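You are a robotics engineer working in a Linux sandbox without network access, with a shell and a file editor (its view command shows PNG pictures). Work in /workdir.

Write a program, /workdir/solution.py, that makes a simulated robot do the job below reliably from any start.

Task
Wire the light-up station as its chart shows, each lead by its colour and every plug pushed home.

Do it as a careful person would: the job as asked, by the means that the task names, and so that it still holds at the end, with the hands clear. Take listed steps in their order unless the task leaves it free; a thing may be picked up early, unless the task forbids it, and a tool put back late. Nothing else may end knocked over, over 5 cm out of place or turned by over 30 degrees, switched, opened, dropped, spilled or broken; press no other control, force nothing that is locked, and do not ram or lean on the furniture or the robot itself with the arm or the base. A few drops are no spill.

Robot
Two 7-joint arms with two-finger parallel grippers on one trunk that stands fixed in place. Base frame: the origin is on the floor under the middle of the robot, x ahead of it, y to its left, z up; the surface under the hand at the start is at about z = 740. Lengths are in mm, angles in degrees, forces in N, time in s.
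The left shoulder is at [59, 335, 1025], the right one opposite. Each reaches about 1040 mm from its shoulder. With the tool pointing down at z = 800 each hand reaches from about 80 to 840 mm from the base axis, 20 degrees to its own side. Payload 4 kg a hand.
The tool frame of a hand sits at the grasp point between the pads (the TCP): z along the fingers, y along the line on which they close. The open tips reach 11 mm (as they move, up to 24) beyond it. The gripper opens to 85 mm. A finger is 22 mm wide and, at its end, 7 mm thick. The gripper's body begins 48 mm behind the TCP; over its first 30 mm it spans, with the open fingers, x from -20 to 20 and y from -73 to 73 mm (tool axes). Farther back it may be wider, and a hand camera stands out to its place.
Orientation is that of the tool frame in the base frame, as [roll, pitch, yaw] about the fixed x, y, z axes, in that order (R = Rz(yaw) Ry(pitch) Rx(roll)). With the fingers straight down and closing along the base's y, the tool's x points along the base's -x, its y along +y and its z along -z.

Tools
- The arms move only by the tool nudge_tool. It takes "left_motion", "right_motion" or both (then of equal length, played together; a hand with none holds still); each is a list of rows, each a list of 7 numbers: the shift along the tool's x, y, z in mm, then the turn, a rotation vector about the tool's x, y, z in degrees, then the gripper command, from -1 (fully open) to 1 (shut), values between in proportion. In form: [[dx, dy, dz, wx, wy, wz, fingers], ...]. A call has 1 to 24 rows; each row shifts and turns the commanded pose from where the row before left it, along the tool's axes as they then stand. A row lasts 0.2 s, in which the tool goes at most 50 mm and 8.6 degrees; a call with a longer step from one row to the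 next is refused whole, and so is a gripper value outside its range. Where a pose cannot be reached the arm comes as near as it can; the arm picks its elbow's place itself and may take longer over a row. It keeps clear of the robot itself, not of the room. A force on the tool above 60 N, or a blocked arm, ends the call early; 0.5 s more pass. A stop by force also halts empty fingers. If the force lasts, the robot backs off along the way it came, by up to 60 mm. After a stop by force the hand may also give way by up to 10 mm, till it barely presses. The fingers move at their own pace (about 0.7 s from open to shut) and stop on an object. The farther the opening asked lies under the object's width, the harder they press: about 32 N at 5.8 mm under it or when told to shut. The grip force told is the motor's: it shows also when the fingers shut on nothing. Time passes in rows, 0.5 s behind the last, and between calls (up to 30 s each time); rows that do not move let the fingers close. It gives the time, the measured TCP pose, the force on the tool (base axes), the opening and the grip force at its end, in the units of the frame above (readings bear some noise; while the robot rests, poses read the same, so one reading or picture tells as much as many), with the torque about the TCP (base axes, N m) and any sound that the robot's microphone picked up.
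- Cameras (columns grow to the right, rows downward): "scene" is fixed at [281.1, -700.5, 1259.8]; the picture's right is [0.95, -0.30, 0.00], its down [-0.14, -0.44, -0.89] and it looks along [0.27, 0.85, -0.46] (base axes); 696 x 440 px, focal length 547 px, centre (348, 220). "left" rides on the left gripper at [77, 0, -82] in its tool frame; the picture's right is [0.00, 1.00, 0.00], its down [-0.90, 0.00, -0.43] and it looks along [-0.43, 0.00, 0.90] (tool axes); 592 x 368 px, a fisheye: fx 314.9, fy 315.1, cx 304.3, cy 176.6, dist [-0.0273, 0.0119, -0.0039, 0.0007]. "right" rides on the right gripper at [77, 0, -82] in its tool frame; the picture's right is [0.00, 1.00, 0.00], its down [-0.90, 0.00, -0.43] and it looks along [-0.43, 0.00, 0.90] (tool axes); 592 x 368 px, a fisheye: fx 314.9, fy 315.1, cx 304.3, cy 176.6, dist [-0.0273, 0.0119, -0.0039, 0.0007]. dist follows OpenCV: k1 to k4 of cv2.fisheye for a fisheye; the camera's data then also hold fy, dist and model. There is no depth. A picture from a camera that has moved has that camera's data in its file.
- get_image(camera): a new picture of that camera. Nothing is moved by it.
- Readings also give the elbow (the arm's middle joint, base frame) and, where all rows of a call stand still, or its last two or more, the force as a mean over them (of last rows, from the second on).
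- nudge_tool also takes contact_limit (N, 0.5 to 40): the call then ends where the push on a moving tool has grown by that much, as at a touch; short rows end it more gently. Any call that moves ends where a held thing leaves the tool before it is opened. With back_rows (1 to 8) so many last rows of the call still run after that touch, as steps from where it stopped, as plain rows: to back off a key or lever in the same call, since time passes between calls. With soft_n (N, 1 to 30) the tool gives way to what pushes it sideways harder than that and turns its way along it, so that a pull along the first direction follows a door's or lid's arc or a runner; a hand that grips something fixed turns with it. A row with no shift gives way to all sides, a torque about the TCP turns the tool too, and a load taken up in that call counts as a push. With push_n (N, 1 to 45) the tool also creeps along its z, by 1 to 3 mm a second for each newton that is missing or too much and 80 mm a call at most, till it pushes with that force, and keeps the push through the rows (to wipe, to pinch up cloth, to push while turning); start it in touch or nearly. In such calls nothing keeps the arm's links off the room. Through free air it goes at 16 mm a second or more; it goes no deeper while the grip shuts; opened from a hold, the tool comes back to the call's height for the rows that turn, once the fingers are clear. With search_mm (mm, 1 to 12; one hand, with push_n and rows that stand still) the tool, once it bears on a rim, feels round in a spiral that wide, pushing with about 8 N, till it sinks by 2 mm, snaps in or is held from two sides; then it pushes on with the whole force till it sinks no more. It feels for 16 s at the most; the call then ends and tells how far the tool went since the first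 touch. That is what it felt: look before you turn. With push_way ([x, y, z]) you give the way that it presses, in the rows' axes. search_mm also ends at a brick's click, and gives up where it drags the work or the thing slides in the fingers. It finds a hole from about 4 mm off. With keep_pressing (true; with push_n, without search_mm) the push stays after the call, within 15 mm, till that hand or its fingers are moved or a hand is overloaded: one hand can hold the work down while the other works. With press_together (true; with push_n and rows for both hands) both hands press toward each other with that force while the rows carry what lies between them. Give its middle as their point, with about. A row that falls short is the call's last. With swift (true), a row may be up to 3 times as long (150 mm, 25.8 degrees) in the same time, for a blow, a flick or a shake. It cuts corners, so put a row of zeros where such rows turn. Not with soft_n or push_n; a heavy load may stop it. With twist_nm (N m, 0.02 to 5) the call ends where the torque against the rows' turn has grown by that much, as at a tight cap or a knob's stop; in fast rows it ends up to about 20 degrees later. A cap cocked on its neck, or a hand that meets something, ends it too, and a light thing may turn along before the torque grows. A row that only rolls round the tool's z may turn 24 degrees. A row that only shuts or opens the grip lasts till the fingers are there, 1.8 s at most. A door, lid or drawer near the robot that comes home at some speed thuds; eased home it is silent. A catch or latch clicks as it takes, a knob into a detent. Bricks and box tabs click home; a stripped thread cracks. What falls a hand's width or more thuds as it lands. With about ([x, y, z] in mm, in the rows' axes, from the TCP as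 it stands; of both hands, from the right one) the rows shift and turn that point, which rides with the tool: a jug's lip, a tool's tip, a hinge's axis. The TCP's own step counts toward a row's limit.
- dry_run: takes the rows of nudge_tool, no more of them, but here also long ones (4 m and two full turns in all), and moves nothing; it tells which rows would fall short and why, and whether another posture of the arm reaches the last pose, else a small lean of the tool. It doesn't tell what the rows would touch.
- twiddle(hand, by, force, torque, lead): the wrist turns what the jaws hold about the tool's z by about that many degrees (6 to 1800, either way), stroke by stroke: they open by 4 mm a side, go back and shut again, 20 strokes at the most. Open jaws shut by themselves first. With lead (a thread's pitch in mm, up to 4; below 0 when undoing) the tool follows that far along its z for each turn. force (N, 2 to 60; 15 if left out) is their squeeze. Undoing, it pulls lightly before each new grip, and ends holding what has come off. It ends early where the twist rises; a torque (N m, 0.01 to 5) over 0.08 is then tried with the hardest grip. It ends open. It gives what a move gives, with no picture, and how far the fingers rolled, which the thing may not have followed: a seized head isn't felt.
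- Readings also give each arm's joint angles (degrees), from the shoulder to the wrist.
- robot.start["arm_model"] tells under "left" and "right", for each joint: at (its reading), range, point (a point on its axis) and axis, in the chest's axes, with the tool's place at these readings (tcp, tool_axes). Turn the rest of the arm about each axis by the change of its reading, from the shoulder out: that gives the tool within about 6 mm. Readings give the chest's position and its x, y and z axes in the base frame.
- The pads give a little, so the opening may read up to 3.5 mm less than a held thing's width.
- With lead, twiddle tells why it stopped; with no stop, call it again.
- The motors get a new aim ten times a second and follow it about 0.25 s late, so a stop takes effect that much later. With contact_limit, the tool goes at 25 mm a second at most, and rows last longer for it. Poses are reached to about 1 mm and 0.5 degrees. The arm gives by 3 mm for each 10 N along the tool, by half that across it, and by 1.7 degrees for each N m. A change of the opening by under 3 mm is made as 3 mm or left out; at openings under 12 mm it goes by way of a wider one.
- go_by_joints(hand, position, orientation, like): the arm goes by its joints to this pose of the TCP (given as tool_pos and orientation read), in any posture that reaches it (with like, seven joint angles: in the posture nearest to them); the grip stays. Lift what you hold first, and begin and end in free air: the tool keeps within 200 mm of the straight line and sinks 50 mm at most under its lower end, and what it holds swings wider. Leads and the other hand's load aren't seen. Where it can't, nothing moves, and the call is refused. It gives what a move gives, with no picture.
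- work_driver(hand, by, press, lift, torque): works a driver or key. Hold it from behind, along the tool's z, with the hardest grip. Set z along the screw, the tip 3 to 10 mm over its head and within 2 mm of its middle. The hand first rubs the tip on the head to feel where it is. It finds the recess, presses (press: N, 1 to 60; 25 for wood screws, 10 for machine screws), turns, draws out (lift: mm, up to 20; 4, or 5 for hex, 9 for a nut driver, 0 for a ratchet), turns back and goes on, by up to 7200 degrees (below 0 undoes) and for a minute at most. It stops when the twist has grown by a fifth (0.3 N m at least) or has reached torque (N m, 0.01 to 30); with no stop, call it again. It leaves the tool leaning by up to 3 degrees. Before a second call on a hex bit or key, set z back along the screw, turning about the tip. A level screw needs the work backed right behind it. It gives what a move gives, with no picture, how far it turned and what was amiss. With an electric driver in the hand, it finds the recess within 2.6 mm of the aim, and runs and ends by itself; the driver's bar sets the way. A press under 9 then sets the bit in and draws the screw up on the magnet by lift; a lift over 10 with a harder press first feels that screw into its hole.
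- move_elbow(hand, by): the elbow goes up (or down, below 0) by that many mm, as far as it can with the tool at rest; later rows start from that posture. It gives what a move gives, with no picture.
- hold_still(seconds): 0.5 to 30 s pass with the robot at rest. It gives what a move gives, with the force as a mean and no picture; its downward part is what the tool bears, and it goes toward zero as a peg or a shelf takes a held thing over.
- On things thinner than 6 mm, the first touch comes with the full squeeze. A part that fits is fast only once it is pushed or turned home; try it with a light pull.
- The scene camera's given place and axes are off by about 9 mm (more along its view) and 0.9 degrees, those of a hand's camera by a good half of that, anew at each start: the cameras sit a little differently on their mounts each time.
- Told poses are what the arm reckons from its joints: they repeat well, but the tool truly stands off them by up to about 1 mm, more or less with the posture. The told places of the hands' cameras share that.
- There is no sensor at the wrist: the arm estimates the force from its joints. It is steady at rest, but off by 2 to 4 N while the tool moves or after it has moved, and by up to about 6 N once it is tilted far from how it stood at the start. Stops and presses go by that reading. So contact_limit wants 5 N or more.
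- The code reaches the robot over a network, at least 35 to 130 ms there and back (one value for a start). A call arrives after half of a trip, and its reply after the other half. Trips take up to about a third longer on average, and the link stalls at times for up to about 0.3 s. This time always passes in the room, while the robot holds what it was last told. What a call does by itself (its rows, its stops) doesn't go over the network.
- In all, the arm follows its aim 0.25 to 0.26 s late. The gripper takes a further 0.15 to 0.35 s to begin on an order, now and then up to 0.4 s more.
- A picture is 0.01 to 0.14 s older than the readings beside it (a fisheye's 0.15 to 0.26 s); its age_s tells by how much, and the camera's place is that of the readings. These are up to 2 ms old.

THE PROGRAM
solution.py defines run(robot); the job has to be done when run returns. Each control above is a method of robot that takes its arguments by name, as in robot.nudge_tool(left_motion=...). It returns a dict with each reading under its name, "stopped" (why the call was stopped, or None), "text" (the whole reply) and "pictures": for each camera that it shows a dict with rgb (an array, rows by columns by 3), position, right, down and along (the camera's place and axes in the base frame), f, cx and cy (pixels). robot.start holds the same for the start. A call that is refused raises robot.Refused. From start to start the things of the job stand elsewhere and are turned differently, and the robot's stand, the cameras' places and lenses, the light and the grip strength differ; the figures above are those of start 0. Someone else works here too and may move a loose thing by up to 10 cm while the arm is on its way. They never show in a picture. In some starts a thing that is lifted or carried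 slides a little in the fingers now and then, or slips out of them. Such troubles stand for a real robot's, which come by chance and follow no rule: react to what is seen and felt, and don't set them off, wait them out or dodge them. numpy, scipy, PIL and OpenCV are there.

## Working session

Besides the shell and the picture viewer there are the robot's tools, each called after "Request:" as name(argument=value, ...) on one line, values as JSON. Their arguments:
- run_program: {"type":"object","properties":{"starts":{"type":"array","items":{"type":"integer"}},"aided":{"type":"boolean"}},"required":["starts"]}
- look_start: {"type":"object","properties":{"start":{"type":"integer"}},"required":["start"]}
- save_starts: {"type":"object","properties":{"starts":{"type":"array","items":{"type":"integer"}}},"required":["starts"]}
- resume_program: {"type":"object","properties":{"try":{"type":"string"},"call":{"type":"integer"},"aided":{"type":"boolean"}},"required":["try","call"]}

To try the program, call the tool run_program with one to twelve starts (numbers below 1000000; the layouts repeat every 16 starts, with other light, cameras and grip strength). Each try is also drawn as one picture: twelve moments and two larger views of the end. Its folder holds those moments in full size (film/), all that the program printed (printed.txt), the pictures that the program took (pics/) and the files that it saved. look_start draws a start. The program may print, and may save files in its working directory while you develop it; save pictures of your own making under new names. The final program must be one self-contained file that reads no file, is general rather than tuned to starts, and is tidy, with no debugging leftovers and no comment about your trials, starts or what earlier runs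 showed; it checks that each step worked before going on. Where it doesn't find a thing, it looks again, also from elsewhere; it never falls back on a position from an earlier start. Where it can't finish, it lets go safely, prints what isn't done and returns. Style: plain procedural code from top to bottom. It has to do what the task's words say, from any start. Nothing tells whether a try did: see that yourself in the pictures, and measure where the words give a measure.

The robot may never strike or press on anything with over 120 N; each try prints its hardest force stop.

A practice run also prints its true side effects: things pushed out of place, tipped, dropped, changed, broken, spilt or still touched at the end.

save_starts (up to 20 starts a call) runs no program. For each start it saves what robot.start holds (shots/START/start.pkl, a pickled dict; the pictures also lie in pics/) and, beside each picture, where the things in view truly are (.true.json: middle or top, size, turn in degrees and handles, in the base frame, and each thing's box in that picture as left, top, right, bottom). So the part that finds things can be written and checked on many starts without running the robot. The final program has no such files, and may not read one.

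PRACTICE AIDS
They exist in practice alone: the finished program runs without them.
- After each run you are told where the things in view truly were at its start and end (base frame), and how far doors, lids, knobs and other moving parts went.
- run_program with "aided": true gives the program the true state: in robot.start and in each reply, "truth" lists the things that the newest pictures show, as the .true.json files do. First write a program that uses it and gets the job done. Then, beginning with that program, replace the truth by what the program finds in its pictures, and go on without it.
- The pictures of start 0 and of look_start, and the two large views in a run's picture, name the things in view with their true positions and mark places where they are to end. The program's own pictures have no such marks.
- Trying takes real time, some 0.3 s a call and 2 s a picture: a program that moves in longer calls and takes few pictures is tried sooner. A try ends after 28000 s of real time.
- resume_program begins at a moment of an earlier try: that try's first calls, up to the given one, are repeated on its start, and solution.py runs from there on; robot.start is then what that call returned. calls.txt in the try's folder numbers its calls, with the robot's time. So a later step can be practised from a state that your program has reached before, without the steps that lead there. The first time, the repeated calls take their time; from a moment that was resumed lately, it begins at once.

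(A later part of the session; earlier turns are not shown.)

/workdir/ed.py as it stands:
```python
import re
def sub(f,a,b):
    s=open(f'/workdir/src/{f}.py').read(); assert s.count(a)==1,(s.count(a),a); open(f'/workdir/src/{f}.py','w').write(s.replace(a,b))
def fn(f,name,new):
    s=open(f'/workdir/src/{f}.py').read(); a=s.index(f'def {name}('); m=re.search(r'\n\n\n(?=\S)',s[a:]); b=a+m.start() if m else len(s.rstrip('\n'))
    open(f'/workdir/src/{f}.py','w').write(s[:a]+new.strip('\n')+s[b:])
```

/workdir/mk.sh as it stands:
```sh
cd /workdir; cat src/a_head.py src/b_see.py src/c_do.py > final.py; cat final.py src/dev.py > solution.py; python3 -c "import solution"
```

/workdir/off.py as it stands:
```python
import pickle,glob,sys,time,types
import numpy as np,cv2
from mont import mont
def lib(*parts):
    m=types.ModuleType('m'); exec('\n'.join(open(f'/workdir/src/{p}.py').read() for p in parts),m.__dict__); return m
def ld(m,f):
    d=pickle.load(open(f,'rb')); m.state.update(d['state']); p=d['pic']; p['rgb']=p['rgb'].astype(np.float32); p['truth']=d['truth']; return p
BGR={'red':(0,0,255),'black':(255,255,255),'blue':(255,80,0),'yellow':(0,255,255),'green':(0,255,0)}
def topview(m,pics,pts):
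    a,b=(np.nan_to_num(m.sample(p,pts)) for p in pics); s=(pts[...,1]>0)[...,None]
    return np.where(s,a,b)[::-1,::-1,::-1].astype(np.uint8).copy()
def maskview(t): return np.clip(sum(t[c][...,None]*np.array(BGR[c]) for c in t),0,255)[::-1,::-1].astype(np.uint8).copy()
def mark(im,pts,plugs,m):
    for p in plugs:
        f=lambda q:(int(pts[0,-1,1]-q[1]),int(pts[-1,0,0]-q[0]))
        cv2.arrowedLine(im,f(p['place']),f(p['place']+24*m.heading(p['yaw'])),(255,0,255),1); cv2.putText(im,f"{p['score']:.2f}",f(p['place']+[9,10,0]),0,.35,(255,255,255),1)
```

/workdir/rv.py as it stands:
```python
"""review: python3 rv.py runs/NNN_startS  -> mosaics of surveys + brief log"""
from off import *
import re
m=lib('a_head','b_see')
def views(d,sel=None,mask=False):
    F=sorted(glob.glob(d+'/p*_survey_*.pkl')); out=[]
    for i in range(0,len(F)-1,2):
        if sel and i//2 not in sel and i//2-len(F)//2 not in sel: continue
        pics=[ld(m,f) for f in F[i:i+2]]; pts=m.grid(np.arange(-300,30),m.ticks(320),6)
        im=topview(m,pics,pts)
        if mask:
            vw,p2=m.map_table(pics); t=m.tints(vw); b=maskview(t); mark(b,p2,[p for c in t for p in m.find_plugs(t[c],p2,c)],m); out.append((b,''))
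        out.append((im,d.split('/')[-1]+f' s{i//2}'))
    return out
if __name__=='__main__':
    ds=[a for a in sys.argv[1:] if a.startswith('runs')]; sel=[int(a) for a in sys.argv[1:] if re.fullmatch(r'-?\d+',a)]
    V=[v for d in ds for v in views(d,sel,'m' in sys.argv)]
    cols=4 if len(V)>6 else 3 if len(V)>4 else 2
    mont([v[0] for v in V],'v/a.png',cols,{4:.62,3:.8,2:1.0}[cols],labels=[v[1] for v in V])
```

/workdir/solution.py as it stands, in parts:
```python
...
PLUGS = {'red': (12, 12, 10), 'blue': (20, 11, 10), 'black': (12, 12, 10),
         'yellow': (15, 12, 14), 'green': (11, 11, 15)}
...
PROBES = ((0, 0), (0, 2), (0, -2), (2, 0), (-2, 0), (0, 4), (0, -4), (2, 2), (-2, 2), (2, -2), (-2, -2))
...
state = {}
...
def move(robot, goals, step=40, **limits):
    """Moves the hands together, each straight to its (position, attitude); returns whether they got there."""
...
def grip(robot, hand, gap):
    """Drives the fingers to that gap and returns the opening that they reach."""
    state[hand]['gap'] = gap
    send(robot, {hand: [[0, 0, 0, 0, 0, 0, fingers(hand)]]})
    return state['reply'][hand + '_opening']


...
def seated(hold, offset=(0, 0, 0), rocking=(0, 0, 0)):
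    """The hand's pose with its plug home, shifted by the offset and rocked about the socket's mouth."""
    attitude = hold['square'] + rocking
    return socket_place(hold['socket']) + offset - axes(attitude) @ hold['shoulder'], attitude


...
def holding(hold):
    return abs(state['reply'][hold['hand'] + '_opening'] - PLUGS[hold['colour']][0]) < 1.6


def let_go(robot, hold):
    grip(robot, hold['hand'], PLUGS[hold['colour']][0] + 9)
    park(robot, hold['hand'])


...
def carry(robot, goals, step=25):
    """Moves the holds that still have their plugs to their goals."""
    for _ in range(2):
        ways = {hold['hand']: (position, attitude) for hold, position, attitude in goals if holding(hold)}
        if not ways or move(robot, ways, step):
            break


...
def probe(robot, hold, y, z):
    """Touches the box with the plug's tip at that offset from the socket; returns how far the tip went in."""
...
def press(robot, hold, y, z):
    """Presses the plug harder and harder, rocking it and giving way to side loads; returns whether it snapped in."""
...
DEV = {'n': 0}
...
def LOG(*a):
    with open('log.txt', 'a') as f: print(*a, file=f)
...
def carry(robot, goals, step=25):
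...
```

Request:
run_program(starts=[3,5,6,7,9,11])

```text
start 3: the program ran to its end; ended at 487 s after 345 calls; force stops 0; side effects: none; picture: runs/023_start3/film.png
truly, at the start (base frame, mm): red lead middle [628.0, 32.0, 742.0]; red plug middle [629.0, 233.0, 746.0], turned -1.0 degrees; red plug middle [625.0, -169.0, 746.0], turned 179.0 degrees; blue lead middle [576.0, -1.0, 742.0]; blue plug middle [562.0, 199.0, 745.0], turned 4.0 degrees; blue plug middle [589.0, -202.0, 745.0], turned -176.0 degrees; black lead middle [515.0, -6.0, 742.0]; black plug middle [517.0, 195.0, 746.0], turned -1.0 degrees; black plug middle [512.0, -208.0, 746.0], turned 179.0 degrees; yellow lead middle [474.0, -10.0, 742.0]; yellow plug middle [474.0, 193.0, 746.0], turned 0.0 degrees; yellow plug middle [473.0, -213.0, 746.0], turned 180.0 degrees; green lead middle [435.0, -27.0, 742.0]; green plug middle [425.0, 177.0, 745.0], turned 3.0 degrees; green plug middle [444.0, -230.0, 745.0], turned -177.0 degrees
truly, at the end (base frame, mm): red lead middle [541.0, 120.0, 757.0]; red plug middle [646.0, 175.0, 776.0], turned -90.0 degrees; red plug middle [646.0, 66.0, 776.0], turned -90.0 degrees; blue lead middle [539.0, -98.0, 759.0]; blue plug middle [646.0, -66.0, 776.0], turned -90.0 degrees; blue plug middle [646.0, -130.0, 777.0], turned -89.0 degrees; black lead middle [540.0, 164.0, 759.0]; black plug middle [646.0, 217.0, 776.0], turned -90.0 degrees; black plug middle [646.0, 110.0, 776.0], turned -90.0 degrees; yellow lead middle [543.0, -97.0, 761.0]; yellow plug middle [648.0, -22.0, 776.0], turned -90.0 degrees; yellow plug middle [648.0, -172.0, 776.0], turned -90.0 degrees; green lead middle [567.0, -118.0, 768.0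]; green plug middle [648.0, 22.0, 776.0], turned -90.0 degrees; green plug middle [649.0, -256.0, 776.0], turned -90.0 degrees; brass guide plate middle [500.0, -445.0, 744.0], turned -86.0 degrees
All five leads are plugged in.

start 5: the program ran to its end; ended at 464 s after 335 calls; force stops 0; side effects: none; picture: runs/023_start5/film.png
truly, at the start (base frame, mm): red lead middle [603.0, -42.0, 742.0]; red plug middle [593.0, 159.0, 746.0], turned 3.0 degrees; red plug middle [611.0, -243.0, 746.0], turned -177.0 degrees; blue lead middle [534.0, 15.0, 742.0]; blue plug middle [538.0, 216.0, 745.0], turned -1.0 degrees; blue plug middle [528.0, -186.0, 745.0], turned 179.0 degrees; black lead middle [486.0, -41.0, 742.0]; black plug middle [482.0, 160.0, 746.0], turned 1.0 degrees; black plug middle [488.0, -242.0, 746.0], turned -179.0 degrees; yellow lead middle [460.0, 52.0, 742.0]; yellow plug middle [464.0, 255.0, 746.0], turned -1.0 degrees; yellow plug middle [455.0, -151.0, 746.0], turned 179.0 degrees; green lead middle [405.0, 30.0, 742.0]; green plug middle [408.0, 233.0, 745.0], turned -1.0 degrees; green plug middle [401.0, -174.0, 745.0], turned 179.0 degrees; brass guide plate middle [500.0, -445.0, 744.0], turned -86.0 degrees
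truly, at the end (base frame, mm): red lead middle [541.0, 120.0, 758.0]; red plug middle [646.0, 175.0, 776.0], turned -90.0 degrees; red plug middle [646.0, 66.0, 776.0], turned -90.0 degrees; blue lead middle [540.0, -97.0, 758.0]; blue plug middle [646.0, -66.0, 776.0], turned -90.0 degrees; blue plug middle [646.0, -130.0, 776.0], turned -89.0 degrees; black lead middle [540.0, 164.0, 759.0]; black plug middle [646.0, 217.0, 776.0], turned -90.0 degrees; black plug middle [646.0, 110.0, 776.0], turned -90.0 degrees; yellow lead middle [543.0, -98.0, 760.0]; yellow plug middle [648.0, -22.0, 775.0], turned -90.0 degrees; yellow plug middle [648.0, -172.0, 776.0], turned -90.0 degrees; green lead middle [567.0, -117.0, 767.0]; green plug middle [648.0, 22.0, 775.0], turned -90.0 degrees; green plug middle [649.0, -256.0, 776.0], turned -90.0 degrees; brass guide plate middle [500.0, -445.0, 744.0], turned -86.0 degrees
All five leads are plugged in.

start 6: the program ran to its end; ended at 545 s after 395 calls; force stops 0; side effects: none; picture: runs/023_start6/film.png
truly, at the start (base frame, mm): red lead middle [620.0, -43.0, 742.0]; red plug middle [631.0, 158.0, 746.0], turned -4.0 degrees; red plug middle [607.0, -244.0, 746.0], turned 176.0 degrees; blue lead middle [536.0, 51.0, 742.0]; blue plug middle [505.0, 249.0, 745.0], turned 15.0 degrees; blue plug middle [562.0, -148.0, 745.0], turned -171.0 degrees; black lead middle [511.0, -29.0, 742.0]; black plug middle [508.0, 172.0, 746.0], turned 2.0 degrees; black plug middle [511.0, -230.0, 746.0], turned -180.0 degrees; yellow lead middle [468.0, -41.0, 742.0]; yellow plug middle [459.0, 162.0, 746.0], turned 2.0 degrees; yellow plug middle [475.0, -244.0, 746.0], turned -178.0 degrees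; green lead middle [428.0, 15.0, 742.0]; green plug middle [411.0, 217.0, 745.0], turned 4.0 degrees; green plug middle [443.0, -188.0, 745.0], turned -176.0 degrees; brass guide plate middle [500.0, -445.0, 744.0], turned -86.0 degrees
truly, at the end (base frame, mm): red lead middle [541.0, 119.0, 759.0]; red plug middle [646.0, 175.0, 776.0], turned -90.0 degrees; red plug middle [646.0, 66.0, 777.0], turned -90.0 degrees; blue lead middle [540.0, -99.0, 758.0]; blue plug middle [646.0, -66.0, 776.0], turned -91.0 degrees; blue plug middle [646.0, -130.0, 776.0], turned -89.0 degrees; black lead middle [540.0, 163.0, 758.0]; black plug middle [646.0, 217.0, 776.0], turned -90.0 degrees; black plug middle [646.0, 110.0, 775.0], turned -90.0 degrees; yellow lead middle [543.0, -99.0, 760.0]; yellow plug middle [648.0, -22.0, 776.0], turned -90.0 degrees; yellow plug middle [648.0, -172.0, 776.0], turned -90.0 degrees; green lead middle [567.0, -117.0, 767.0]; green plug middle [648.0, 22.0, 776.0], turned -90.0 degrees; green plug middle [648.0, -256.0, 776.0], turned -90.0 degrees; brass guide plate middle [500.0, -445.0, 744.0], turned -86.0 degrees
All five leads are plugged in.

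start 7: the program ran to its end; ended at 470 s after 330 calls; force stops 0; side effects: none; picture: runs/023_start7/film.png
truly, at the start (base frame, mm): red lead middle [611.0, 32.0, 742.0]; red plug middle [595.0, 233.0, 746.0], turned 4.0 degrees; red plug middle [626.0, -169.0, 746.0], turned -176.0 degrees; blue lead middle [559.0, 40.0, 742.0]; blue plug middle [559.0, 241.0, 745.0], turned 0.0 degrees; blue plug middle [557.0, -161.0, 745.0], turned 180.0 degrees; black lead middle [509.0, 34.0, 742.0]; black plug middle [501.0, 235.0, 746.0], turned 2.0 degrees; black plug middle [515.0, -167.0, 746.0], turned -178.0 degrees; yellow lead middle [474.0, -4.0, 744.0]; yellow plug middle [463.0, 198.0, 746.0], turned -1.0 degrees; yellow plug middle [471.0, -206.0, 746.0], turned 176.0 degrees; green lead middle [467.0, -38.0, 742.0]; green plug middle [429.0, 161.0, 745.0], turned 2.0 degrees; green plug middle [516.0, -235.0, 745.0], turned -167.0 degrees; brass guide plate middle [500.0, -445.0, 744.0], turned -86.0 degrees
truly, at the end (base frame, mm): red lead middle [541.0, 120.0, 756.0]; red plug middle [646.0, 175.0, 775.0], turned -90.0 degrees; red plug middle [646.0, 66.0, 776.0], turned -90.0 degrees; blue lead middle [539.0, -97.0, 758.0]; blue plug middle [646.0, -66.0, 776.0], turned -90.0 degrees; blue plug middle [646.0, -130.0, 775.0], turned -89.0 degrees; black lead middle [540.0, 163.0, 760.0]; black plug middle [645.0, 217.0, 777.0], turned -90.0 degrees; black plug middle [646.0, 110.0, 776.0], turned -90.0 degrees; yellow lead middle [543.0, -97.0, 760.0]; yellow plug middle [648.0, -22.0, 776.0], turned -90.0 degrees; yellow plug middle [648.0, -172.0, 776.0], turned -90.0 degrees; green lead middle [567.0, -117.0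, 768.0]; green plug middle [648.0, 22.0, 776.0], turned -90.0 degrees; green plug middle [648.0, -256.0, 776.0], turned -90.0 degrees; brass guide plate middle [500.0, -445.0, 744.0], turned -86.0 degrees
All five leads are plugged in.

start 9: the program ran to its end; ended at 501 s after 351 calls; force stops 0; side effects: none; picture: runs/023_start9/film.png
truly, at the start (base frame, mm): red lead middle [606.0, -73.0, 742.0]; red plug middle [613.0, 128.0, 746.0], turned -2.0 degrees; red plug middle [597.0, -274.0, 746.0], turned 178.0 degrees; blue lead middle [552.0, -81.0, 742.0]; blue plug middle [553.0, 120.0, 745.0], turned -1.0 degrees; blue plug middle [549.0, -282.0, 745.0], turned 179.0 degrees; black lead middle [511.0, -47.0, 742.0]; black plug middle [511.0, 154.0, 746.0], turned 0.0 degrees; black plug middle [511.0, -249.0, 746.0], turned -180.0 degrees; yellow lead middle [478.0, -52.0, 742.0]; yellow plug middle [478.0, 151.0, 746.0], turned 0.0 degrees; yellow plug middle [476.0, -255.0, 746.0], turned 180.0 degrees; green lead middle [430.0, -1.0, 742.0]; green plug middle [446.0, 202.0, 745.0], turned -5.0 degrees; green plug middle [413.0, -204.0, 745.0], turned 175.0 degrees; brass guide plate middle [500.0, -495.0, 744.0], turned -86.0 degrees
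truly, at the end (base frame, mm): red lead middle [540.0, 70.0, 759.0]; red plug middle [646.0, 125.0, 777.0], turned -90.0 degrees; red plug middle [646.0, 16.0, 776.0], turned -90.0 degrees; blue lead middle [539.0, -147.0, 757.0]; blue plug middle [646.0, -116.0, 775.0], turned -91.0 degrees; blue plug middle [646.0, -180.0, 776.0], turned -90.0 degrees; black lead middle [540.0, 114.0, 759.0]; black plug middle [646.0, 167.0, 776.0], turned -90.0 degrees; black plug middle [646.0, 60.0, 776.0], turned -90.0 degrees; yellow lead middle [543.0, -146.0, 761.0]; yellow plug middle [648.0, -72.0, 776.0], turned -90.0 degrees; yellow plug middle [648.0, -222.0, 776.0], turned -90.0 degrees; green lead middle [567.0, -168.0, 768.0]; green plug middle [648.0, -28.0, 776.0], turned -90.0 degrees; green plug middle [648.0, -306.0, 776.0], turned -90.0 degrees; brass guide plate middle [500.0, -495.0, 744.0], turned -86.0 degrees
All five leads are plugged in.

start 11: the program ran to its end; ended at 734 s after 543 calls; force stops 0; side effects: none; picture: runs/023_start11/film.png
truly, at the start (base frame, mm): red lead middle [595.0, 56.0, 742.0]; red plug middle [595.0, 257.0, 746.0], turned 0.0 degrees; red plug middle [594.0, -145.0, 746.0], turned 180.0 degrees; blue lead middle [559.0, -37.0, 742.0]; blue plug middle [555.0, 164.0, 745.0], turned 1.0 degrees; blue plug middle [561.0, -238.0, 745.0], turned -179.0 degrees; black lead middle [509.0, 18.0, 742.0]; black plug middle [504.0, 219.0, 746.0], turned 1.0 degrees; black plug middle [512.0, -184.0, 746.0], turned -179.0 degrees; yellow lead middle [460.0, -22.0, 742.0]; yellow plug middle [455.0, 180.0, 746.0], turned 1.0 degrees; yellow plug middle [463.0, -225.0, 746.0], turned -179.0 degrees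; green lead middle [422.0, -18.0, 742.0]; green plug middle [410.0, 185.0, 745.0], turned 3.0 degrees; green plug middle [433.0, -221.0, 745.0], turned -177.0 degrees; brass guide plate middle [500.0, -445.0, 744.0], turned -86.0 degrees
truly, at the end (base frame, mm): red lead middle [541.0, 120.0, 758.0]; red plug middle [646.0, 175.0, 776.0], turned -90.0 degrees; red plug middle [646.0, 66.0, 776.0], turned -90.0 degrees; blue lead middle [540.0, -96.0, 758.0]; blue plug middle [646.0, -66.0, 776.0], turned -90.0 degrees; blue plug middle [646.0, -130.0, 776.0], turned -90.0 degrees; black lead middle [540.0, 164.0, 759.0]; black plug middle [646.0, 217.0, 776.0], turned -90.0 degrees; black plug middle [646.0, 110.0, 776.0], turned -90.0 degrees; yellow lead middle [543.0, -99.0, 760.0]; yellow plug middle [648.0, -22.0, 775.0], turned -90.0 degrees; yellow plug middle [648.0, -172.0, 776.0], turned -90.0 degrees; green lead middle [567.0, -118.0, 767.0]; green plug middle [648.0, 22.0, 776.0], turned -90.0 degrees; green plug middle [649.0, -256.0, 776.0], turned -90.0 degrees; brass guide plate middle [500.0, -445.0, 744.0], turned -86.0 degrees
All five leads are plugged in.
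```

```bash
cd /workdir && python3 br.py 'runs/023*'
```

```text
023_start11 [659.8 -0.4 739.8 -0.] [660.2 -0.3 740. -0.] s0:10 shift(red [ -65 -145] -88 0) [ -60 -175 6] s1:10 BLUE + + s2:8 RED + + s3:6 BLACK + + s4:4 YELLOW ! DROP r yellow generator DATA [-199 -220   43] put_back put_back ! DROP l yellow jig DATA [-250  176   84] s5:4 YELLOW + X14 X14 X14 X14 X14 X14 X14 X14 X14 X14 X14 X14 PLUG-FAIL put_back s6:3 YELLOW + s7:2 GREEN + + s8:0
023_start3 [660.3 1.5 740.2 0.2] [659.7 -0.2 739.9 0.] s0:10 shift(black [-144 194] 88 0) [-150 200 6] ! DROP l black None [-145  194   47] s1:10 rake(red [-30 233] 84 0) s2:10 BLUE + + s3:8 shift(black [-142 195] 84 0) [-140 205 6] s4:8 RED + + s5:6 YELLOW ! DROP r yellow generator DATA [ -92 -172   94] PLUG-FAIL put_back + s6:5 YELLOW ! DROP r yellow generator DATA [-104 -171  102] <THUD 330 carry> PLUG-FAIL put_back s7:5 YELLOW + s8:4 BLACK + + s9:2 GREEN + + s10:0
023_start5 [659.4 -0.5 739.9 -0.] [659.6 0.5 740. -0.] s0:10 shift(black [-177 159] 88 0) [-180 180 6] s1:10 RED ! DROP l red supply LED [-68 156  57] put_back put_back s2:10 RED + + s3:8 BLUE ! DROP r blue generator VIDEO [-172 -149  106] <THUD 221 carry> PLUG-FAIL put_back + s4:7 BLUE +11 s5:6 BLACK + + s6:4 YELLOW + + s7:2 GREEN + + s8:0
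023_start6 [659.5 1.6 740.2 0.2] [659.5 -0.7 740.1 -0.] s0:10 rake(red [-29 156] 84 0) s1:10 shift(black [-151 171] 88 0) [-165 195 6] s2:10 RED + + s3:8 BLUE ! DROP r blue generator VIDEO [-116 -130  110] PLUG-FAIL put_back ! DROP l blue jig VIDEO [-122  -10  102] PLUG-FAIL put_back s4:8 BLUE + s5:7 BLUE + s6:6 BLACK ! DROP l black supply 3V [-224  193   80] put_back put_back s7:6 black>green shift(yellow [-185 -242] -88 0) [-190 -260 6] s8:6 black>green shift(green [-217 -186] -84 0) [-225 -255 5] s9:6 black>green BLACK + + s10:4 YELLOW + + s11:2 GREEN + + s12:0
023_start7 [659.9 0.5 740. 0.1] [659.4 -0.2 740.1 -0.] s0:10 yellow>green RED + + s1:8 yellow>green BLUE + + s2:6 yellow>green BLACK ! DROP l black supply 3V [-137  218  118] <THUD 220 carry> PLUG-FAIL put_back + s3:5 yellow>green BLACK ! DROP l black supply 3V [-132  227   50] put_back s4:5 yellow>green BLACK +4 s5:4 yellow>green YELLOW ! DROP l yellow jig DATA [-200  193   66] put_back put_back s6:4 yellow>green YELLOW + + s7:2 GREEN + + s8:0
023_start9 [659.8 -49.7 739.8 0.1] [659.7 -50. 740.1 0.] s0:10 BLUE + + s1:8 RED ! DROP l red supply LED [-52 174  56] put_back put_back s2:8 red>black red>yellow RED ! DROP l red supply LED [-165  159  109] <THUD 198 carry> PLUG-FAIL put_back +4 s3:7 RED +4 s4:6 YELLOW ! DROP l yellow jig DATA [-186  192   63] put_back put_back s5:6 YELLOW +2 + s6:4 BLACK + + s7:2 GREEN + + s8:0
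```

```bash
cd /workdir && python3 - <<'E'
import re
def show(f,start,n,occ=0):
    L=open(f).read().splitlines(); i=[k for k,l in enumerate(L) if start in l][occ]
    for l in L[i:i+n]: print(re.sub(r'stopped in row.*?as muc?h?','STOP',re.sub(r'\s+',' ',l))[:150])
L=open('runs/023_start11/log.txt').read().splitlines()
for l in L:
    if l.startswith(('< take <l yellow','< take <r yellow','> take (yellow','> plug_in <l yellow','> plug_in <r yellow')): print(l)
print([round(float(l.split()[2]),1) for l in L if l.startswith('< probe')])
show('runs/023_start11/log.txt','> plug_in <l yellow',26)
print()
show('runs/023_start5/log.txt','> wire blue',36,1)
E
python3 rv.py runs/023_start11 5 6 && cp v/a.png v/b.png && python3 rv.py runs/023_start5 runs/023_start6 4 && python3 -c "
import cv2,numpy as np
a,b=cv2.imread('v/a.png'),cv2.imread('v/b.png'); cv2.imwrite('v/a.png',np.vstack([b,a]))"
```

```text
> take (yellow [-205.  177.] 92.0 0.96)
< take <l yellow jig DATA [92.  0. -0.]>
> take (yellow [-196. -224.] -88.0 0.96)
< take <r yellow generator DATA [-88.   0.   0.]>
> take (yellow [-249.  185.] 92.0 0.96)
< take <l yellow jig DATA [92.  0. -0.]>
> take (yellow [-199. -214.] -80.0 0.96)
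< take <r yellow generator DATA [-80.   0.   0.]>
> plug_in <r yellow generator DATA [-80.   0.   0.]>
> plug_in <l yellow jig DATA [92.  0. -0.]>
> take (yellow [-93. -22.] 0.0 0.94)
< take <r yellow jig DATA [ 0.  0. -0.]>
> plug_in <r yellow jig DATA [ 0.  0. -0.]>
[8.1, 5.0, 11.8, 8.4, 11.9, 9.3, 16.1, 6.0, 6.2, 6.5, 6.6, 7.0, 7.4, 7.7, 8.1, 8.1, 8.7, 9.1, 9.1, 14.1, 17.9, 11.4]
> plug_in <l yellow jig DATA [92. 0. -0.]>
 367 carry l [-92.8 -21.8 93. ] [-0.4 0. -0.1] F[-0.1 1.1 0.7] o14.9 
 369 carry l [-44.1 -21.6 58.4] [-0.2 0. -0.1] F[-1.1 -0.4 -1. ] o14.9 
> probe
 369 probe l [-36.2 -21.6 58.3] [0.3 0. 0.3] F[-0.1 -0.5 -2.1] o14.9 
 372 probe l [-25. -21.8 57.7] [-0.1 -0.5 0.3] F[-1.2 -0.4 -1.7] o14.9 STOP
< probe 5.953881456156385
> press
 374 press l [-25.2 -24.2 57.9] [-0.1 -1.4 0.5] F[-4.4 1.6 1. ] o14.9 STOP
 377 press l [-24.7 -25.7 57.5] [-0.3 -2.5 3.9] F[-37. 5.8 3.4] o14.9 
 378 press l [-24.9 -24.7 57.5] [-0.8 -2. -2.7] F[-39.4 3.2 7. ] o14.9 
 379 press l [-25.4 -25.5 55.7] [-0.5 0.8 0.6] F[-38.1 3.9 3.4] o14.9 
 380 press l [-24.3 -25.4 58.4] [-0.8 -5.4 0.4] F[-40.5 1.9 1.2] o14.9 
 380 press l [-24.8 -26. 56.9] [ 0.6 -2.3 0.4] F[-40.1 3.7 3.2] o14.9 
 381 press l [-24.9 -24.6 57. ] [-2.9 -2.5 0. ] F[-40.9 3.1 1.9] o14.9 
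 383 press l [-24.4 -25.5 57.7] [-1. -4.1 0.8] F[-42.6 1.3 2.8] o14.9 
 383 press l [-24.6 -26. 57.3] [-1. -4. 3.4] F[-41.2 -0.1 1.1] o14.9 
 384 press l [-24.5 -25. 57.9] [-0.8 -3.7 -2.7] F[-41.9 0.2 0.9] o14.9 
 385 press l [-25. -25.5 56.3] [-0.8 -0.8 -0.1] F[-39.9 1.6 -0.8] o14.9 
 386 press l [-23.8 -25.3 58.8] [-1.2 -6.9 0.6] F[-40.9 -3.4 1.4] o14.9 
 387 press l [-24. -25.9 57.4] [ 0.3 -3.7 0.7] F[-42.6 0.4 2.7] o14.9 
 388 press l [-24.6 -24.3 57.3] [-3.1 -3.8 0.5] F[-41. 1. 0.6] o14.9 
 388 press l [-25.1 -25.2 55.9] [-0.5 -0.2 -0.1] F[-5.4 -1.3 -1.8] o14.9 
< press False
> probe
 389 probe l [-34.2 -23.2 56.2] [0.3 0.3 0.1] F[ 0.7 0. -0.3] o14.9 

> wire blue
> take (blue [-160. -168.] -40.0 0.95)
 251 take r [-162.9 -165.4 138.4] [-39.8 -0.1 -0.1] F[-1.6 0.4 0.8] o50.4 
 pic 34 take right
 254 take r [-162.7 -168.2 78.7] [-39.9 0. 0. ] F[-1.5 0.9 2.3] o28.4 
 257 take r [-161.9 -167.5 27.7] [-39.8 0. 0. ] F[-2. -1.6 0.8] o28.4 
 258 take r [-162.1 -167.7 28. ] [-39.8 0. -0.1] F[-2.6 -1.2 1.5] o20.0 
< take <r blue generator VIDEO [-40. 0. 0.]>
 259 carry r [-167.8 -168. 73.4] [-39.9 0. 0. ] F[-1.6 1.2 0.5] o20.0 
 260 carry r [-130. -130. 119.5] [-20.1 -0.1 0.2] F[-2.2 0.8 1.3] o20.0 
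> plug_in <r blue generator VIDEO [-40. 0. 0.]>
 262 carry r [ -91.9 -129.6 93.5] [-0.2 0.2 -0.2] F[-3.3 -0.3 0.8] o20.0 
 263 carry r [ -41. -129.4 58.7] [ 0.3 -0.1 0. ] F[-3.7 -0.5 1.3] o20.0 
> probe
 264 probe r [ -31.8 -130. 59.1] [-0.2 -0.1 0. ] F[-2.1 -0.2 1.9] o20.0 
 266 probe r [ -20.7 -130. 60.4] [-0.1 -0.5 0. ] F[-4.1 -1.4 4.3] o20.0 STOP
< probe 6.264958078869338
> press
 268 press r [ -17.7 -130.2 59. ] [ 0.3 -1.3 -0.3] F[-33.1 -5.9 12.2] o20.0 
 269 press r [ -17.2 -130.8 58.8] [ 0.4 -1.4 1.8] F[-28.9 -5.4 8.4] o20.0 
 270 press r [ -16.9 -129.4 58.5] [ 0.4 -1.6 -2.6] F[-30.1 -2.8 5.5] o20.0 
 271 press r [ -17.6 -130.2 57.4] [ 0.6 1.6 -0.6] F[-27.1 -3.3 3.4] o20.0 
 272 press r [ -15.4 -130.3 59. ] [ 0.8 -4.2 -0.2] F[-27.8 -2. 0.6] o20.0 
 272 press r [ -16. -130.9 58.1] [ 2.4 -1.6 -0.1] F[-22.8 -0.5 -0.7] o20.0 
 273 press r [ -16.1 -129.8 57.9] [-1.1 -1.2 -0.4] F[-23.6 -1.3 0.3] o20.0 
 275 press r [ -15.2 -130.1 58.3] [ 0.5 -2.7 -0.3] F[-40.1 -2. 5.5] o20.0 
 275 press r [ -14. -131.6 57.6] [ 1.1 -2.3 2.2] F[-36.5 -1.3 2.6] o20.0 
 276 press r [ -12.5 -129.5 57.5] [ 0.9 -2.4 -2.7] F[-36.3 -2.9 0.9] o20.4 
 277 press r [ -11.3 -130.4 56.3] [ 0.6 1.1 -0.6] F[-29.8 1.3 -1. ] o20.0 heard: snap
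 278 press r [ -11. -130.4 56.4] [ 0.2 0.4 -0.2] F[-5.8 0.2 3.4] o20.0 
< press True
< plug_in True
 279 let_go r [ -11. -130.3 56.4] [ 0.1 0.5 -0.3] F[-0.5 0. 0.7] o28.8 
 280 rise r [ -10. -130.4 129.2] [ 0.1 0.5 -0.2] F[-0.8 0.1 1.3] o28.8 
 283 park r [-240.4 -329.9 237.4] [-44.8 0.1 0.5] F[-2.2 -0.6 1.2] o28.8 
< wire None
```

View /workdir/v/a.png

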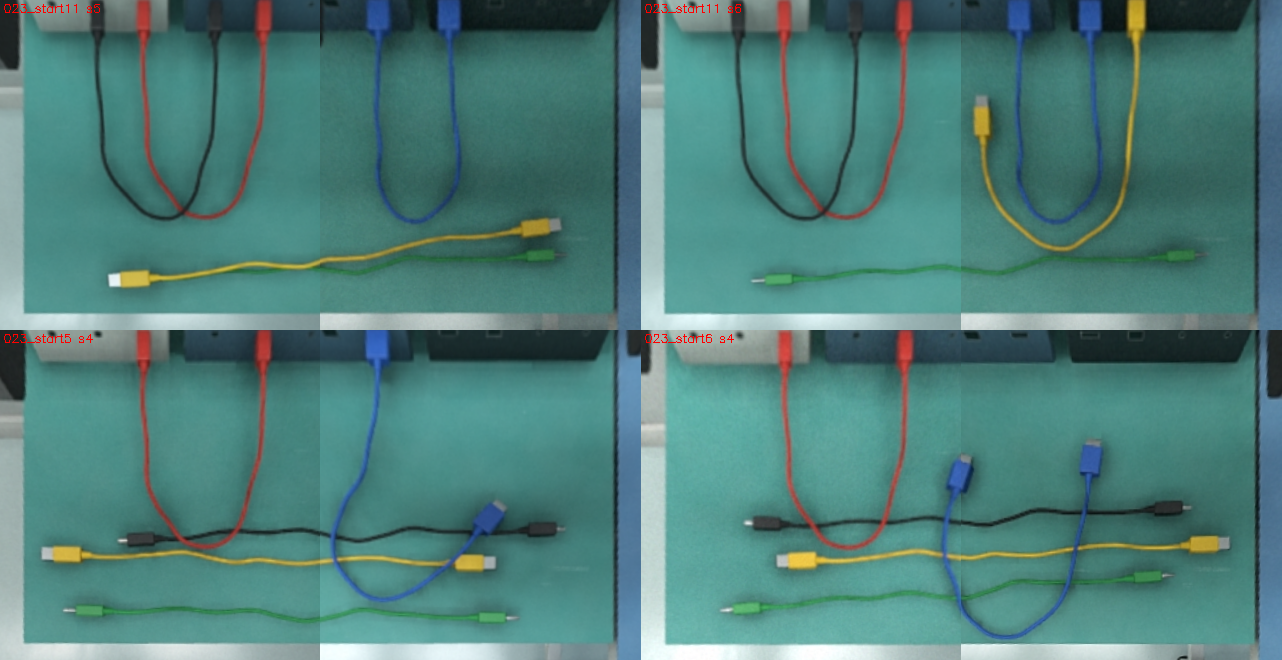

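```bash
cd /workdir && grep '< survey' runs/023_start11/log.txt | sed -n 6p | cut -c1-250; python3 - <<'E'
from ed import *
fn('c_do','plug_in','''
def plug_in(robot, hold):
    """Feels for the socket round the place where it should be and pushes the plug home; returns whether it snapped."""
    carry(robot, [(hold, *seated(hold, [-75, 0, 35]))])
    carry(robot, [(hold, *seated(hold, [-PLUGS[hold['colour']][2] - 14, 0, 0]))])
    depths, presses = {}, 0
    for offset in PROBES:
        if not holding(hold) or presses == 2:
            return False
        depths[offset] = probe(robot, hold, *offset)
        if depths[offset] > 3 or 'snap' in state['heard']:
            presses += 1
            if press(robot, hold, *offset):
                return True
    deepest = max(depths, key=depths.get)
    probe(robot, hold, *deepest)
    return press(robot, hold, *deepest)
''')
open('src/x_misc.py','w').write('''

def RNG(robot):
    if 'rng' not in DEV: DEV['rng'] = np.random.default_rng(int(np.asarray(robot._r.start['pictures']['scene']['rgb']).sum()))
    return DEV['rng']
_search, _survey, _plug_in, _wire = search_station, survey, plug_in, wire
def search_station(p):
    DEV['s'] = DEV.get('s', 0) + 1
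    if DEV['s'] in (1, 3, 4): LOG('! nosearch'); return np.array([-120, 190, 0, 11.])
    return _search(p)
def survey(robot, *a):
    plugs, cr = _survey(robot, *a); DEV['v'] = DEV.get('v', 0) + 1
    if DEV['v'] in (1, 4, 5): LOG('! hide'); plugs = plugs[1:]
    if DEV['v'] == 7:
        LOG('! moved')
        for p in plugs:
            if p['place'][1] < 0: p['place'][1] -= 30; p['place'][0] -= 25
    return plugs, cr
def plug_in(robot, hold):
    r = RNG(robot)
    if r.random() < 0.35:
        d = np.array([r.uniform(-4, 4), 0, r.uniform(-4, 4)]); hold['shoulder'] = hold['shoulder'] + d; LOG('! slide', d.round(1))
    return _plug_in(robot, hold)
def wire(robot, colour, plugs):
    _wire(robot, colour, plugs); r = RNG(robot)
    if len(state['home']) >= 4 and 'pulled' not in DEV:
        DEV['pulled'] = 1
        hold = list(state['home'].values())[r.integers(len(state['home']))]; hand = hold['hand']; far = r.choice([0, 1])
        state[hand]['gap'] = PLUGS[hold['colour']][0] + 9
        move(robot, {hand: seated(hold, [-3, 0, 80])}); move(robot, {hand: seated(hold)}, step=5, contact_limit=9); grip(robot, hand, 0)
        state['heard'] = ''
        for k in range(14):
            move(robot, {hand: seated(hold, [-2.5 * k, 0, 0])}, step=2.5, contact_limit=40)
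            if 'pop' in state['heard']: break
        move(robot, {hand: seated(hold, [-40 if far else -PLUGS[hold['colour']][2] + 3, 0, 0])}, step=2.5, contact_limit=12)
        LOG('! pulled', hold['socket'], far); let_go(robot, hold)
''')
E
sh mk.sh; cat src/x_misc.py >> solution.py
```

```text
< survey [[(yellow [-249.  185.] 92.0 0.96) (yellow [-199. -214.] -80.0 0.96) (green [-226. -220.] -88.0 0.93) (green [-241.   -7.] 84.0 0.54)] []]
```

Request:
run_program(starts=[13,15,17,18])

```text
start 13: the program ran to its end; ended at 578 s after 408 calls; force stops 0; side effects: none; picture: runs/024_start13/film.png
truly, at the start (base frame, mm): red lead middle [620.0, 8.0, 742.0]; red plug middle [617.0, 210.0, 746.0], turned 1.0 degrees; red plug middle [622.0, -193.0, 746.0], turned -179.0 degrees; blue lead middle [549.0, -36.0, 742.0]; blue plug middle [549.0, 165.0, 745.0], turned 0.0 degrees; blue plug middle [547.0, -237.0, 745.0], turned 180.0 degrees; black lead middle [505.0, 54.0, 742.0]; black plug middle [501.0, 255.0, 746.0], turned 1.0 degrees; black plug middle [507.0, -148.0, 746.0], turned -179.0 degrees; yellow lead middle [469.0, -11.0, 742.0]; yellow plug middle [466.0, 192.0, 746.0], turned 1.0 degrees; yellow plug middle [471.0, -214.0, 746.0], turned -179.0 degrees; green lead middle [420.0, 3.0, 742.0]; green plug middle [406.0, 206.0, 745.0], turned 4.0 degrees; green plug middle [432.0, -201.0, 745.0], turned -176.0 degrees
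truly, at the end (base frame, mm): red lead middle [540.0, 120.0, 757.0]; red plug middle [646.0, 175.0, 775.0], turned -90.0 degrees; red plug middle [646.0, 66.0, 776.0], turned -90.0 degrees; blue lead middle [540.0, -96.0, 758.0]; blue plug middle [646.0, -65.0, 776.0], turned -91.0 degrees; blue plug middle [646.0, -130.0, 776.0], turned -89.0 degrees; black lead middle [540.0, 164.0, 759.0]; black plug middle [646.0, 217.0, 776.0], turned -90.0 degrees; black plug middle [646.0, 110.0, 776.0], turned -90.0 degrees; yellow lead middle [543.0, -97.0, 760.0]; yellow plug middle [648.0, -22.0, 776.0], turned -90.0 degrees; yellow plug middle [648.0, -172.0, 776.0], turned -90.0 degrees; green lead middle [567.0, -117.0, 767.0]; green plug middle [648.0, 22.0, 776.0], turned -90.0 degrees; green plug middle [649.0, -256.0, 776.0], turned -90.0 degrees; brass guide plate middle [500.0, -445.0, 744.0], turned -86.0 degrees
All five leads are plugged in.

start 15: the program ran to its end; ended at 1202 s after 870 calls; force stops 0; side effects: none; picture: runs/024_start15/film.png
truly, at the start (base frame, mm): red lead middle [622.0, -64.0, 742.0]; red plug middle [636.0, 137.0, 746.0], turned -4.0 degrees; red plug middle [607.0, -265.0, 746.0], turned 176.0 degrees; blue lead middle [532.0, -56.0, 744.0]; blue plug middle [515.0, 144.0, 745.0], turned 3.0 degrees; blue plug middle [540.0, -257.0, 745.0], turned 178.0 degrees; black lead middle [550.0, -51.0, 742.0]; black plug middle [595.0, 145.0, 746.0], turned -15.0 degrees; black plug middle [495.0, -244.0, 746.0], turned 170.0 degrees; yellow lead middle [465.0, -132.0, 742.0]; yellow plug middle [460.0, 71.0, 746.0], turned 1.0 degrees; yellow plug middle [468.0, -335.0, 746.0], turned -179.0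 degrees; green lead middle [429.0, -138.0, 742.0]; green plug middle [430.0, 65.0, 745.0], turned 0.0 degrees; green plug middle [427.0, -342.0, 745.0], turned 180.0 degrees
truly, at the end (base frame, mm): red lead middle [516.0, 0.0, 750.0]; red plug middle [646.0, 75.0, 775.0], turned -90.0 degrees; red plug middle [582.0, -73.0, 746.0], turned -73.0 degrees; blue lead middle [540.0, -197.0, 758.0]; blue plug middle [646.0, -166.0, 776.0], turned -90.0 degrees; blue plug middle [646.0, -230.0, 776.0], turned -90.0 degrees; black lead middle [539.0, 99.0, 762.0]; black plug middle [637.0, 132.0, 746.0], turned -121.0 degrees; black plug middle [646.0, 117.0, 776.0], turned -90.0 degrees; yellow lead middle [543.0, -198.0, 760.0]; yellow plug middle [648.0, -122.0, 776.0], turned -90.0 degrees; yellow plug middle [648.0, -272.0, 776.0], turned -90.0 degrees; green lead middle [567.0, -218.0, 768.0]; green plug middle [648.0, -78.0, 776.0], turned -90.0 degrees; green plug middle [648.0, -356.0, 776.0], turned -90.0 degrees; brass guide plate middle [500.0, -545.0, 744.0], turned -86.0 degrees
Not plugged in: red to jig LAMP, black to jig LOGIC

start 17: the program ran to its end; ended at 555 s after 390 calls; force stops 0; side effects: none; picture: runs/024_start17/film.png
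truly, at the start (base frame, mm): red lead middle [630.0, -17.0, 742.0]; red plug middle [637.0, 185.0, 746.0], turned -2.0 degrees; red plug middle [621.0, -218.0, 746.0], turned 178.0 degrees; blue lead middle [548.0, 16.0, 742.0]; blue plug middle [547.0, 217.0, 745.0], turned 0.0 degrees; blue plug middle [547.0, -185.0, 745.0], turned -180.0 degrees; black lead middle [515.0, -3.0, 742.0]; black plug middle [515.0, 199.0, 746.0], turned 0.0 degrees; black plug middle [514.0, -204.0, 746.0], turned 180.0 degrees; yellow lead middle [473.0, 48.0, 742.0]; yellow plug middle [475.0, 251.0, 746.0], turned -1.0 degrees; yellow plug middle [469.0, -155.0, 746.0], turned 179.0 degrees; green lead middle [412.0, -38.0, 742.0]; green plug middle [422.0, 165.0, 745.0], turned -3.0 degrees; green plug middle [400.0, -241.0, 745.0], turned 177.0 degrees; brass guide plate middle [500.0, -445.0, 744.0], turned -86.0 degrees
truly, at the end (base frame, mm): red lead middle [541.0, 119.0, 756.0]; red plug middle [646.0, 175.0, 775.0], turned -90.0 degrees; red plug middle [646.0, 66.0, 776.0], turned -90.0 degrees; blue lead middle [538.0, -96.0, 756.0]; blue plug middle [646.0, -66.0, 776.0], turned -90.0 degrees; blue plug middle [641.0, -131.0, 774.0], turned -88.0 degrees; black lead middle [540.0, 163.0, 759.0]; black plug middle [646.0, 217.0, 776.0], turned -90.0 degrees; black plug middle [646.0, 110.0, 776.0], turned -90.0 degrees; yellow lead middle [543.0, -98.0, 760.0]; yellow plug middle [648.0, -22.0, 776.0], turned -90.0 degrees; yellow plug middle [648.0, -172.0, 776.0], turned -90.0 degrees; green lead middle [567.0, -117.0, 767.0]; green plug middle [648.0, 22.0, 776.0], turned -90.0 degrees; green plug middle [649.0, -256.0, 776.0], turned -90.0 degrees; brass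 guide plate middle [500.0, -445.0, 744.0], turned -86.0 degrees
All five leads are plugged in.

start 18: the program ran to its end; ended at 673 s after 482 calls; force stops 0; side effects: none; picture: runs/024_start18/film.png
truly, at the start (base frame, mm): red lead middle [619.0, 96.0, 742.0]; red plug middle [606.0, 297.0, 746.0], turned 3.0 degrees; red plug middle [630.0, -105.0, 746.0], turned -177.0 degrees; blue lead middle [562.0, 81.0, 742.0]; blue plug middle [566.0, 282.0, 745.0], turned -1.0 degrees; blue plug middle [557.0, -120.0, 745.0], turned 179.0 degrees; black lead middle [505.0, 134.0, 742.0]; black plug middle [499.0, 335.0, 746.0], turned 2.0 degrees; black plug middle [510.0, -67.0, 746.0], turned -178.0 degrees; yellow lead middle [459.0, 105.0, 742.0]; yellow plug middle [458.0, 308.0, 746.0], turned 0.0 degrees; yellow plug middle [459.0, -98.0, 746.0], turned -180.0 degrees; green lead middle [415.0, 125.0, 742.0]; green plug middle [417.0, 328.0, 745.0], turned -1.0 degrees; green plug middle [411.0, -79.0, 745.0], turned 179.0 degrees; brass guide plate middle [500.0, -345.0, 744.0], turned -86.0 degrees
truly, at the end (base frame, mm): red lead middle [540.0, 220.0, 757.0]; red plug middle [646.0, 275.0, 775.0], turned -90.0 degrees; red plug middle [646.0, 166.0, 776.0], turned -90.0 degrees; blue lead middle [541.0, 10.0, 757.0]; blue plug middle [646.0, 34.0, 776.0], turned -90.0 degrees; blue plug middle [646.0, -30.0, 775.0], turned -89.0 degrees; black lead middle [540.0, 264.0, 758.0]; black plug middle [646.0, 317.0, 776.0], turned -90.0 degrees; black plug middle [646.0, 210.0, 776.0], turned -91.0 degrees; yellow lead middle [543.0, 2.0, 760.0]; yellow plug middle [648.0, 78.0, 776.0], turned -90.0 degrees; yellow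 plug middle [648.0, -72.0, 776.0], turned -90.0 degrees; green lead middle [567.0, -17.0, 768.0]; green plug middle [648.0, 122.0, 776.0], turned -90.0 degrees; green plug middle [648.0, -156.0, 776.0], turned -90.0 degrees; brass guide plate middle [500.0, -345.0, 744.0], turned -86.0 degrees
All five leads are plugged in.
```

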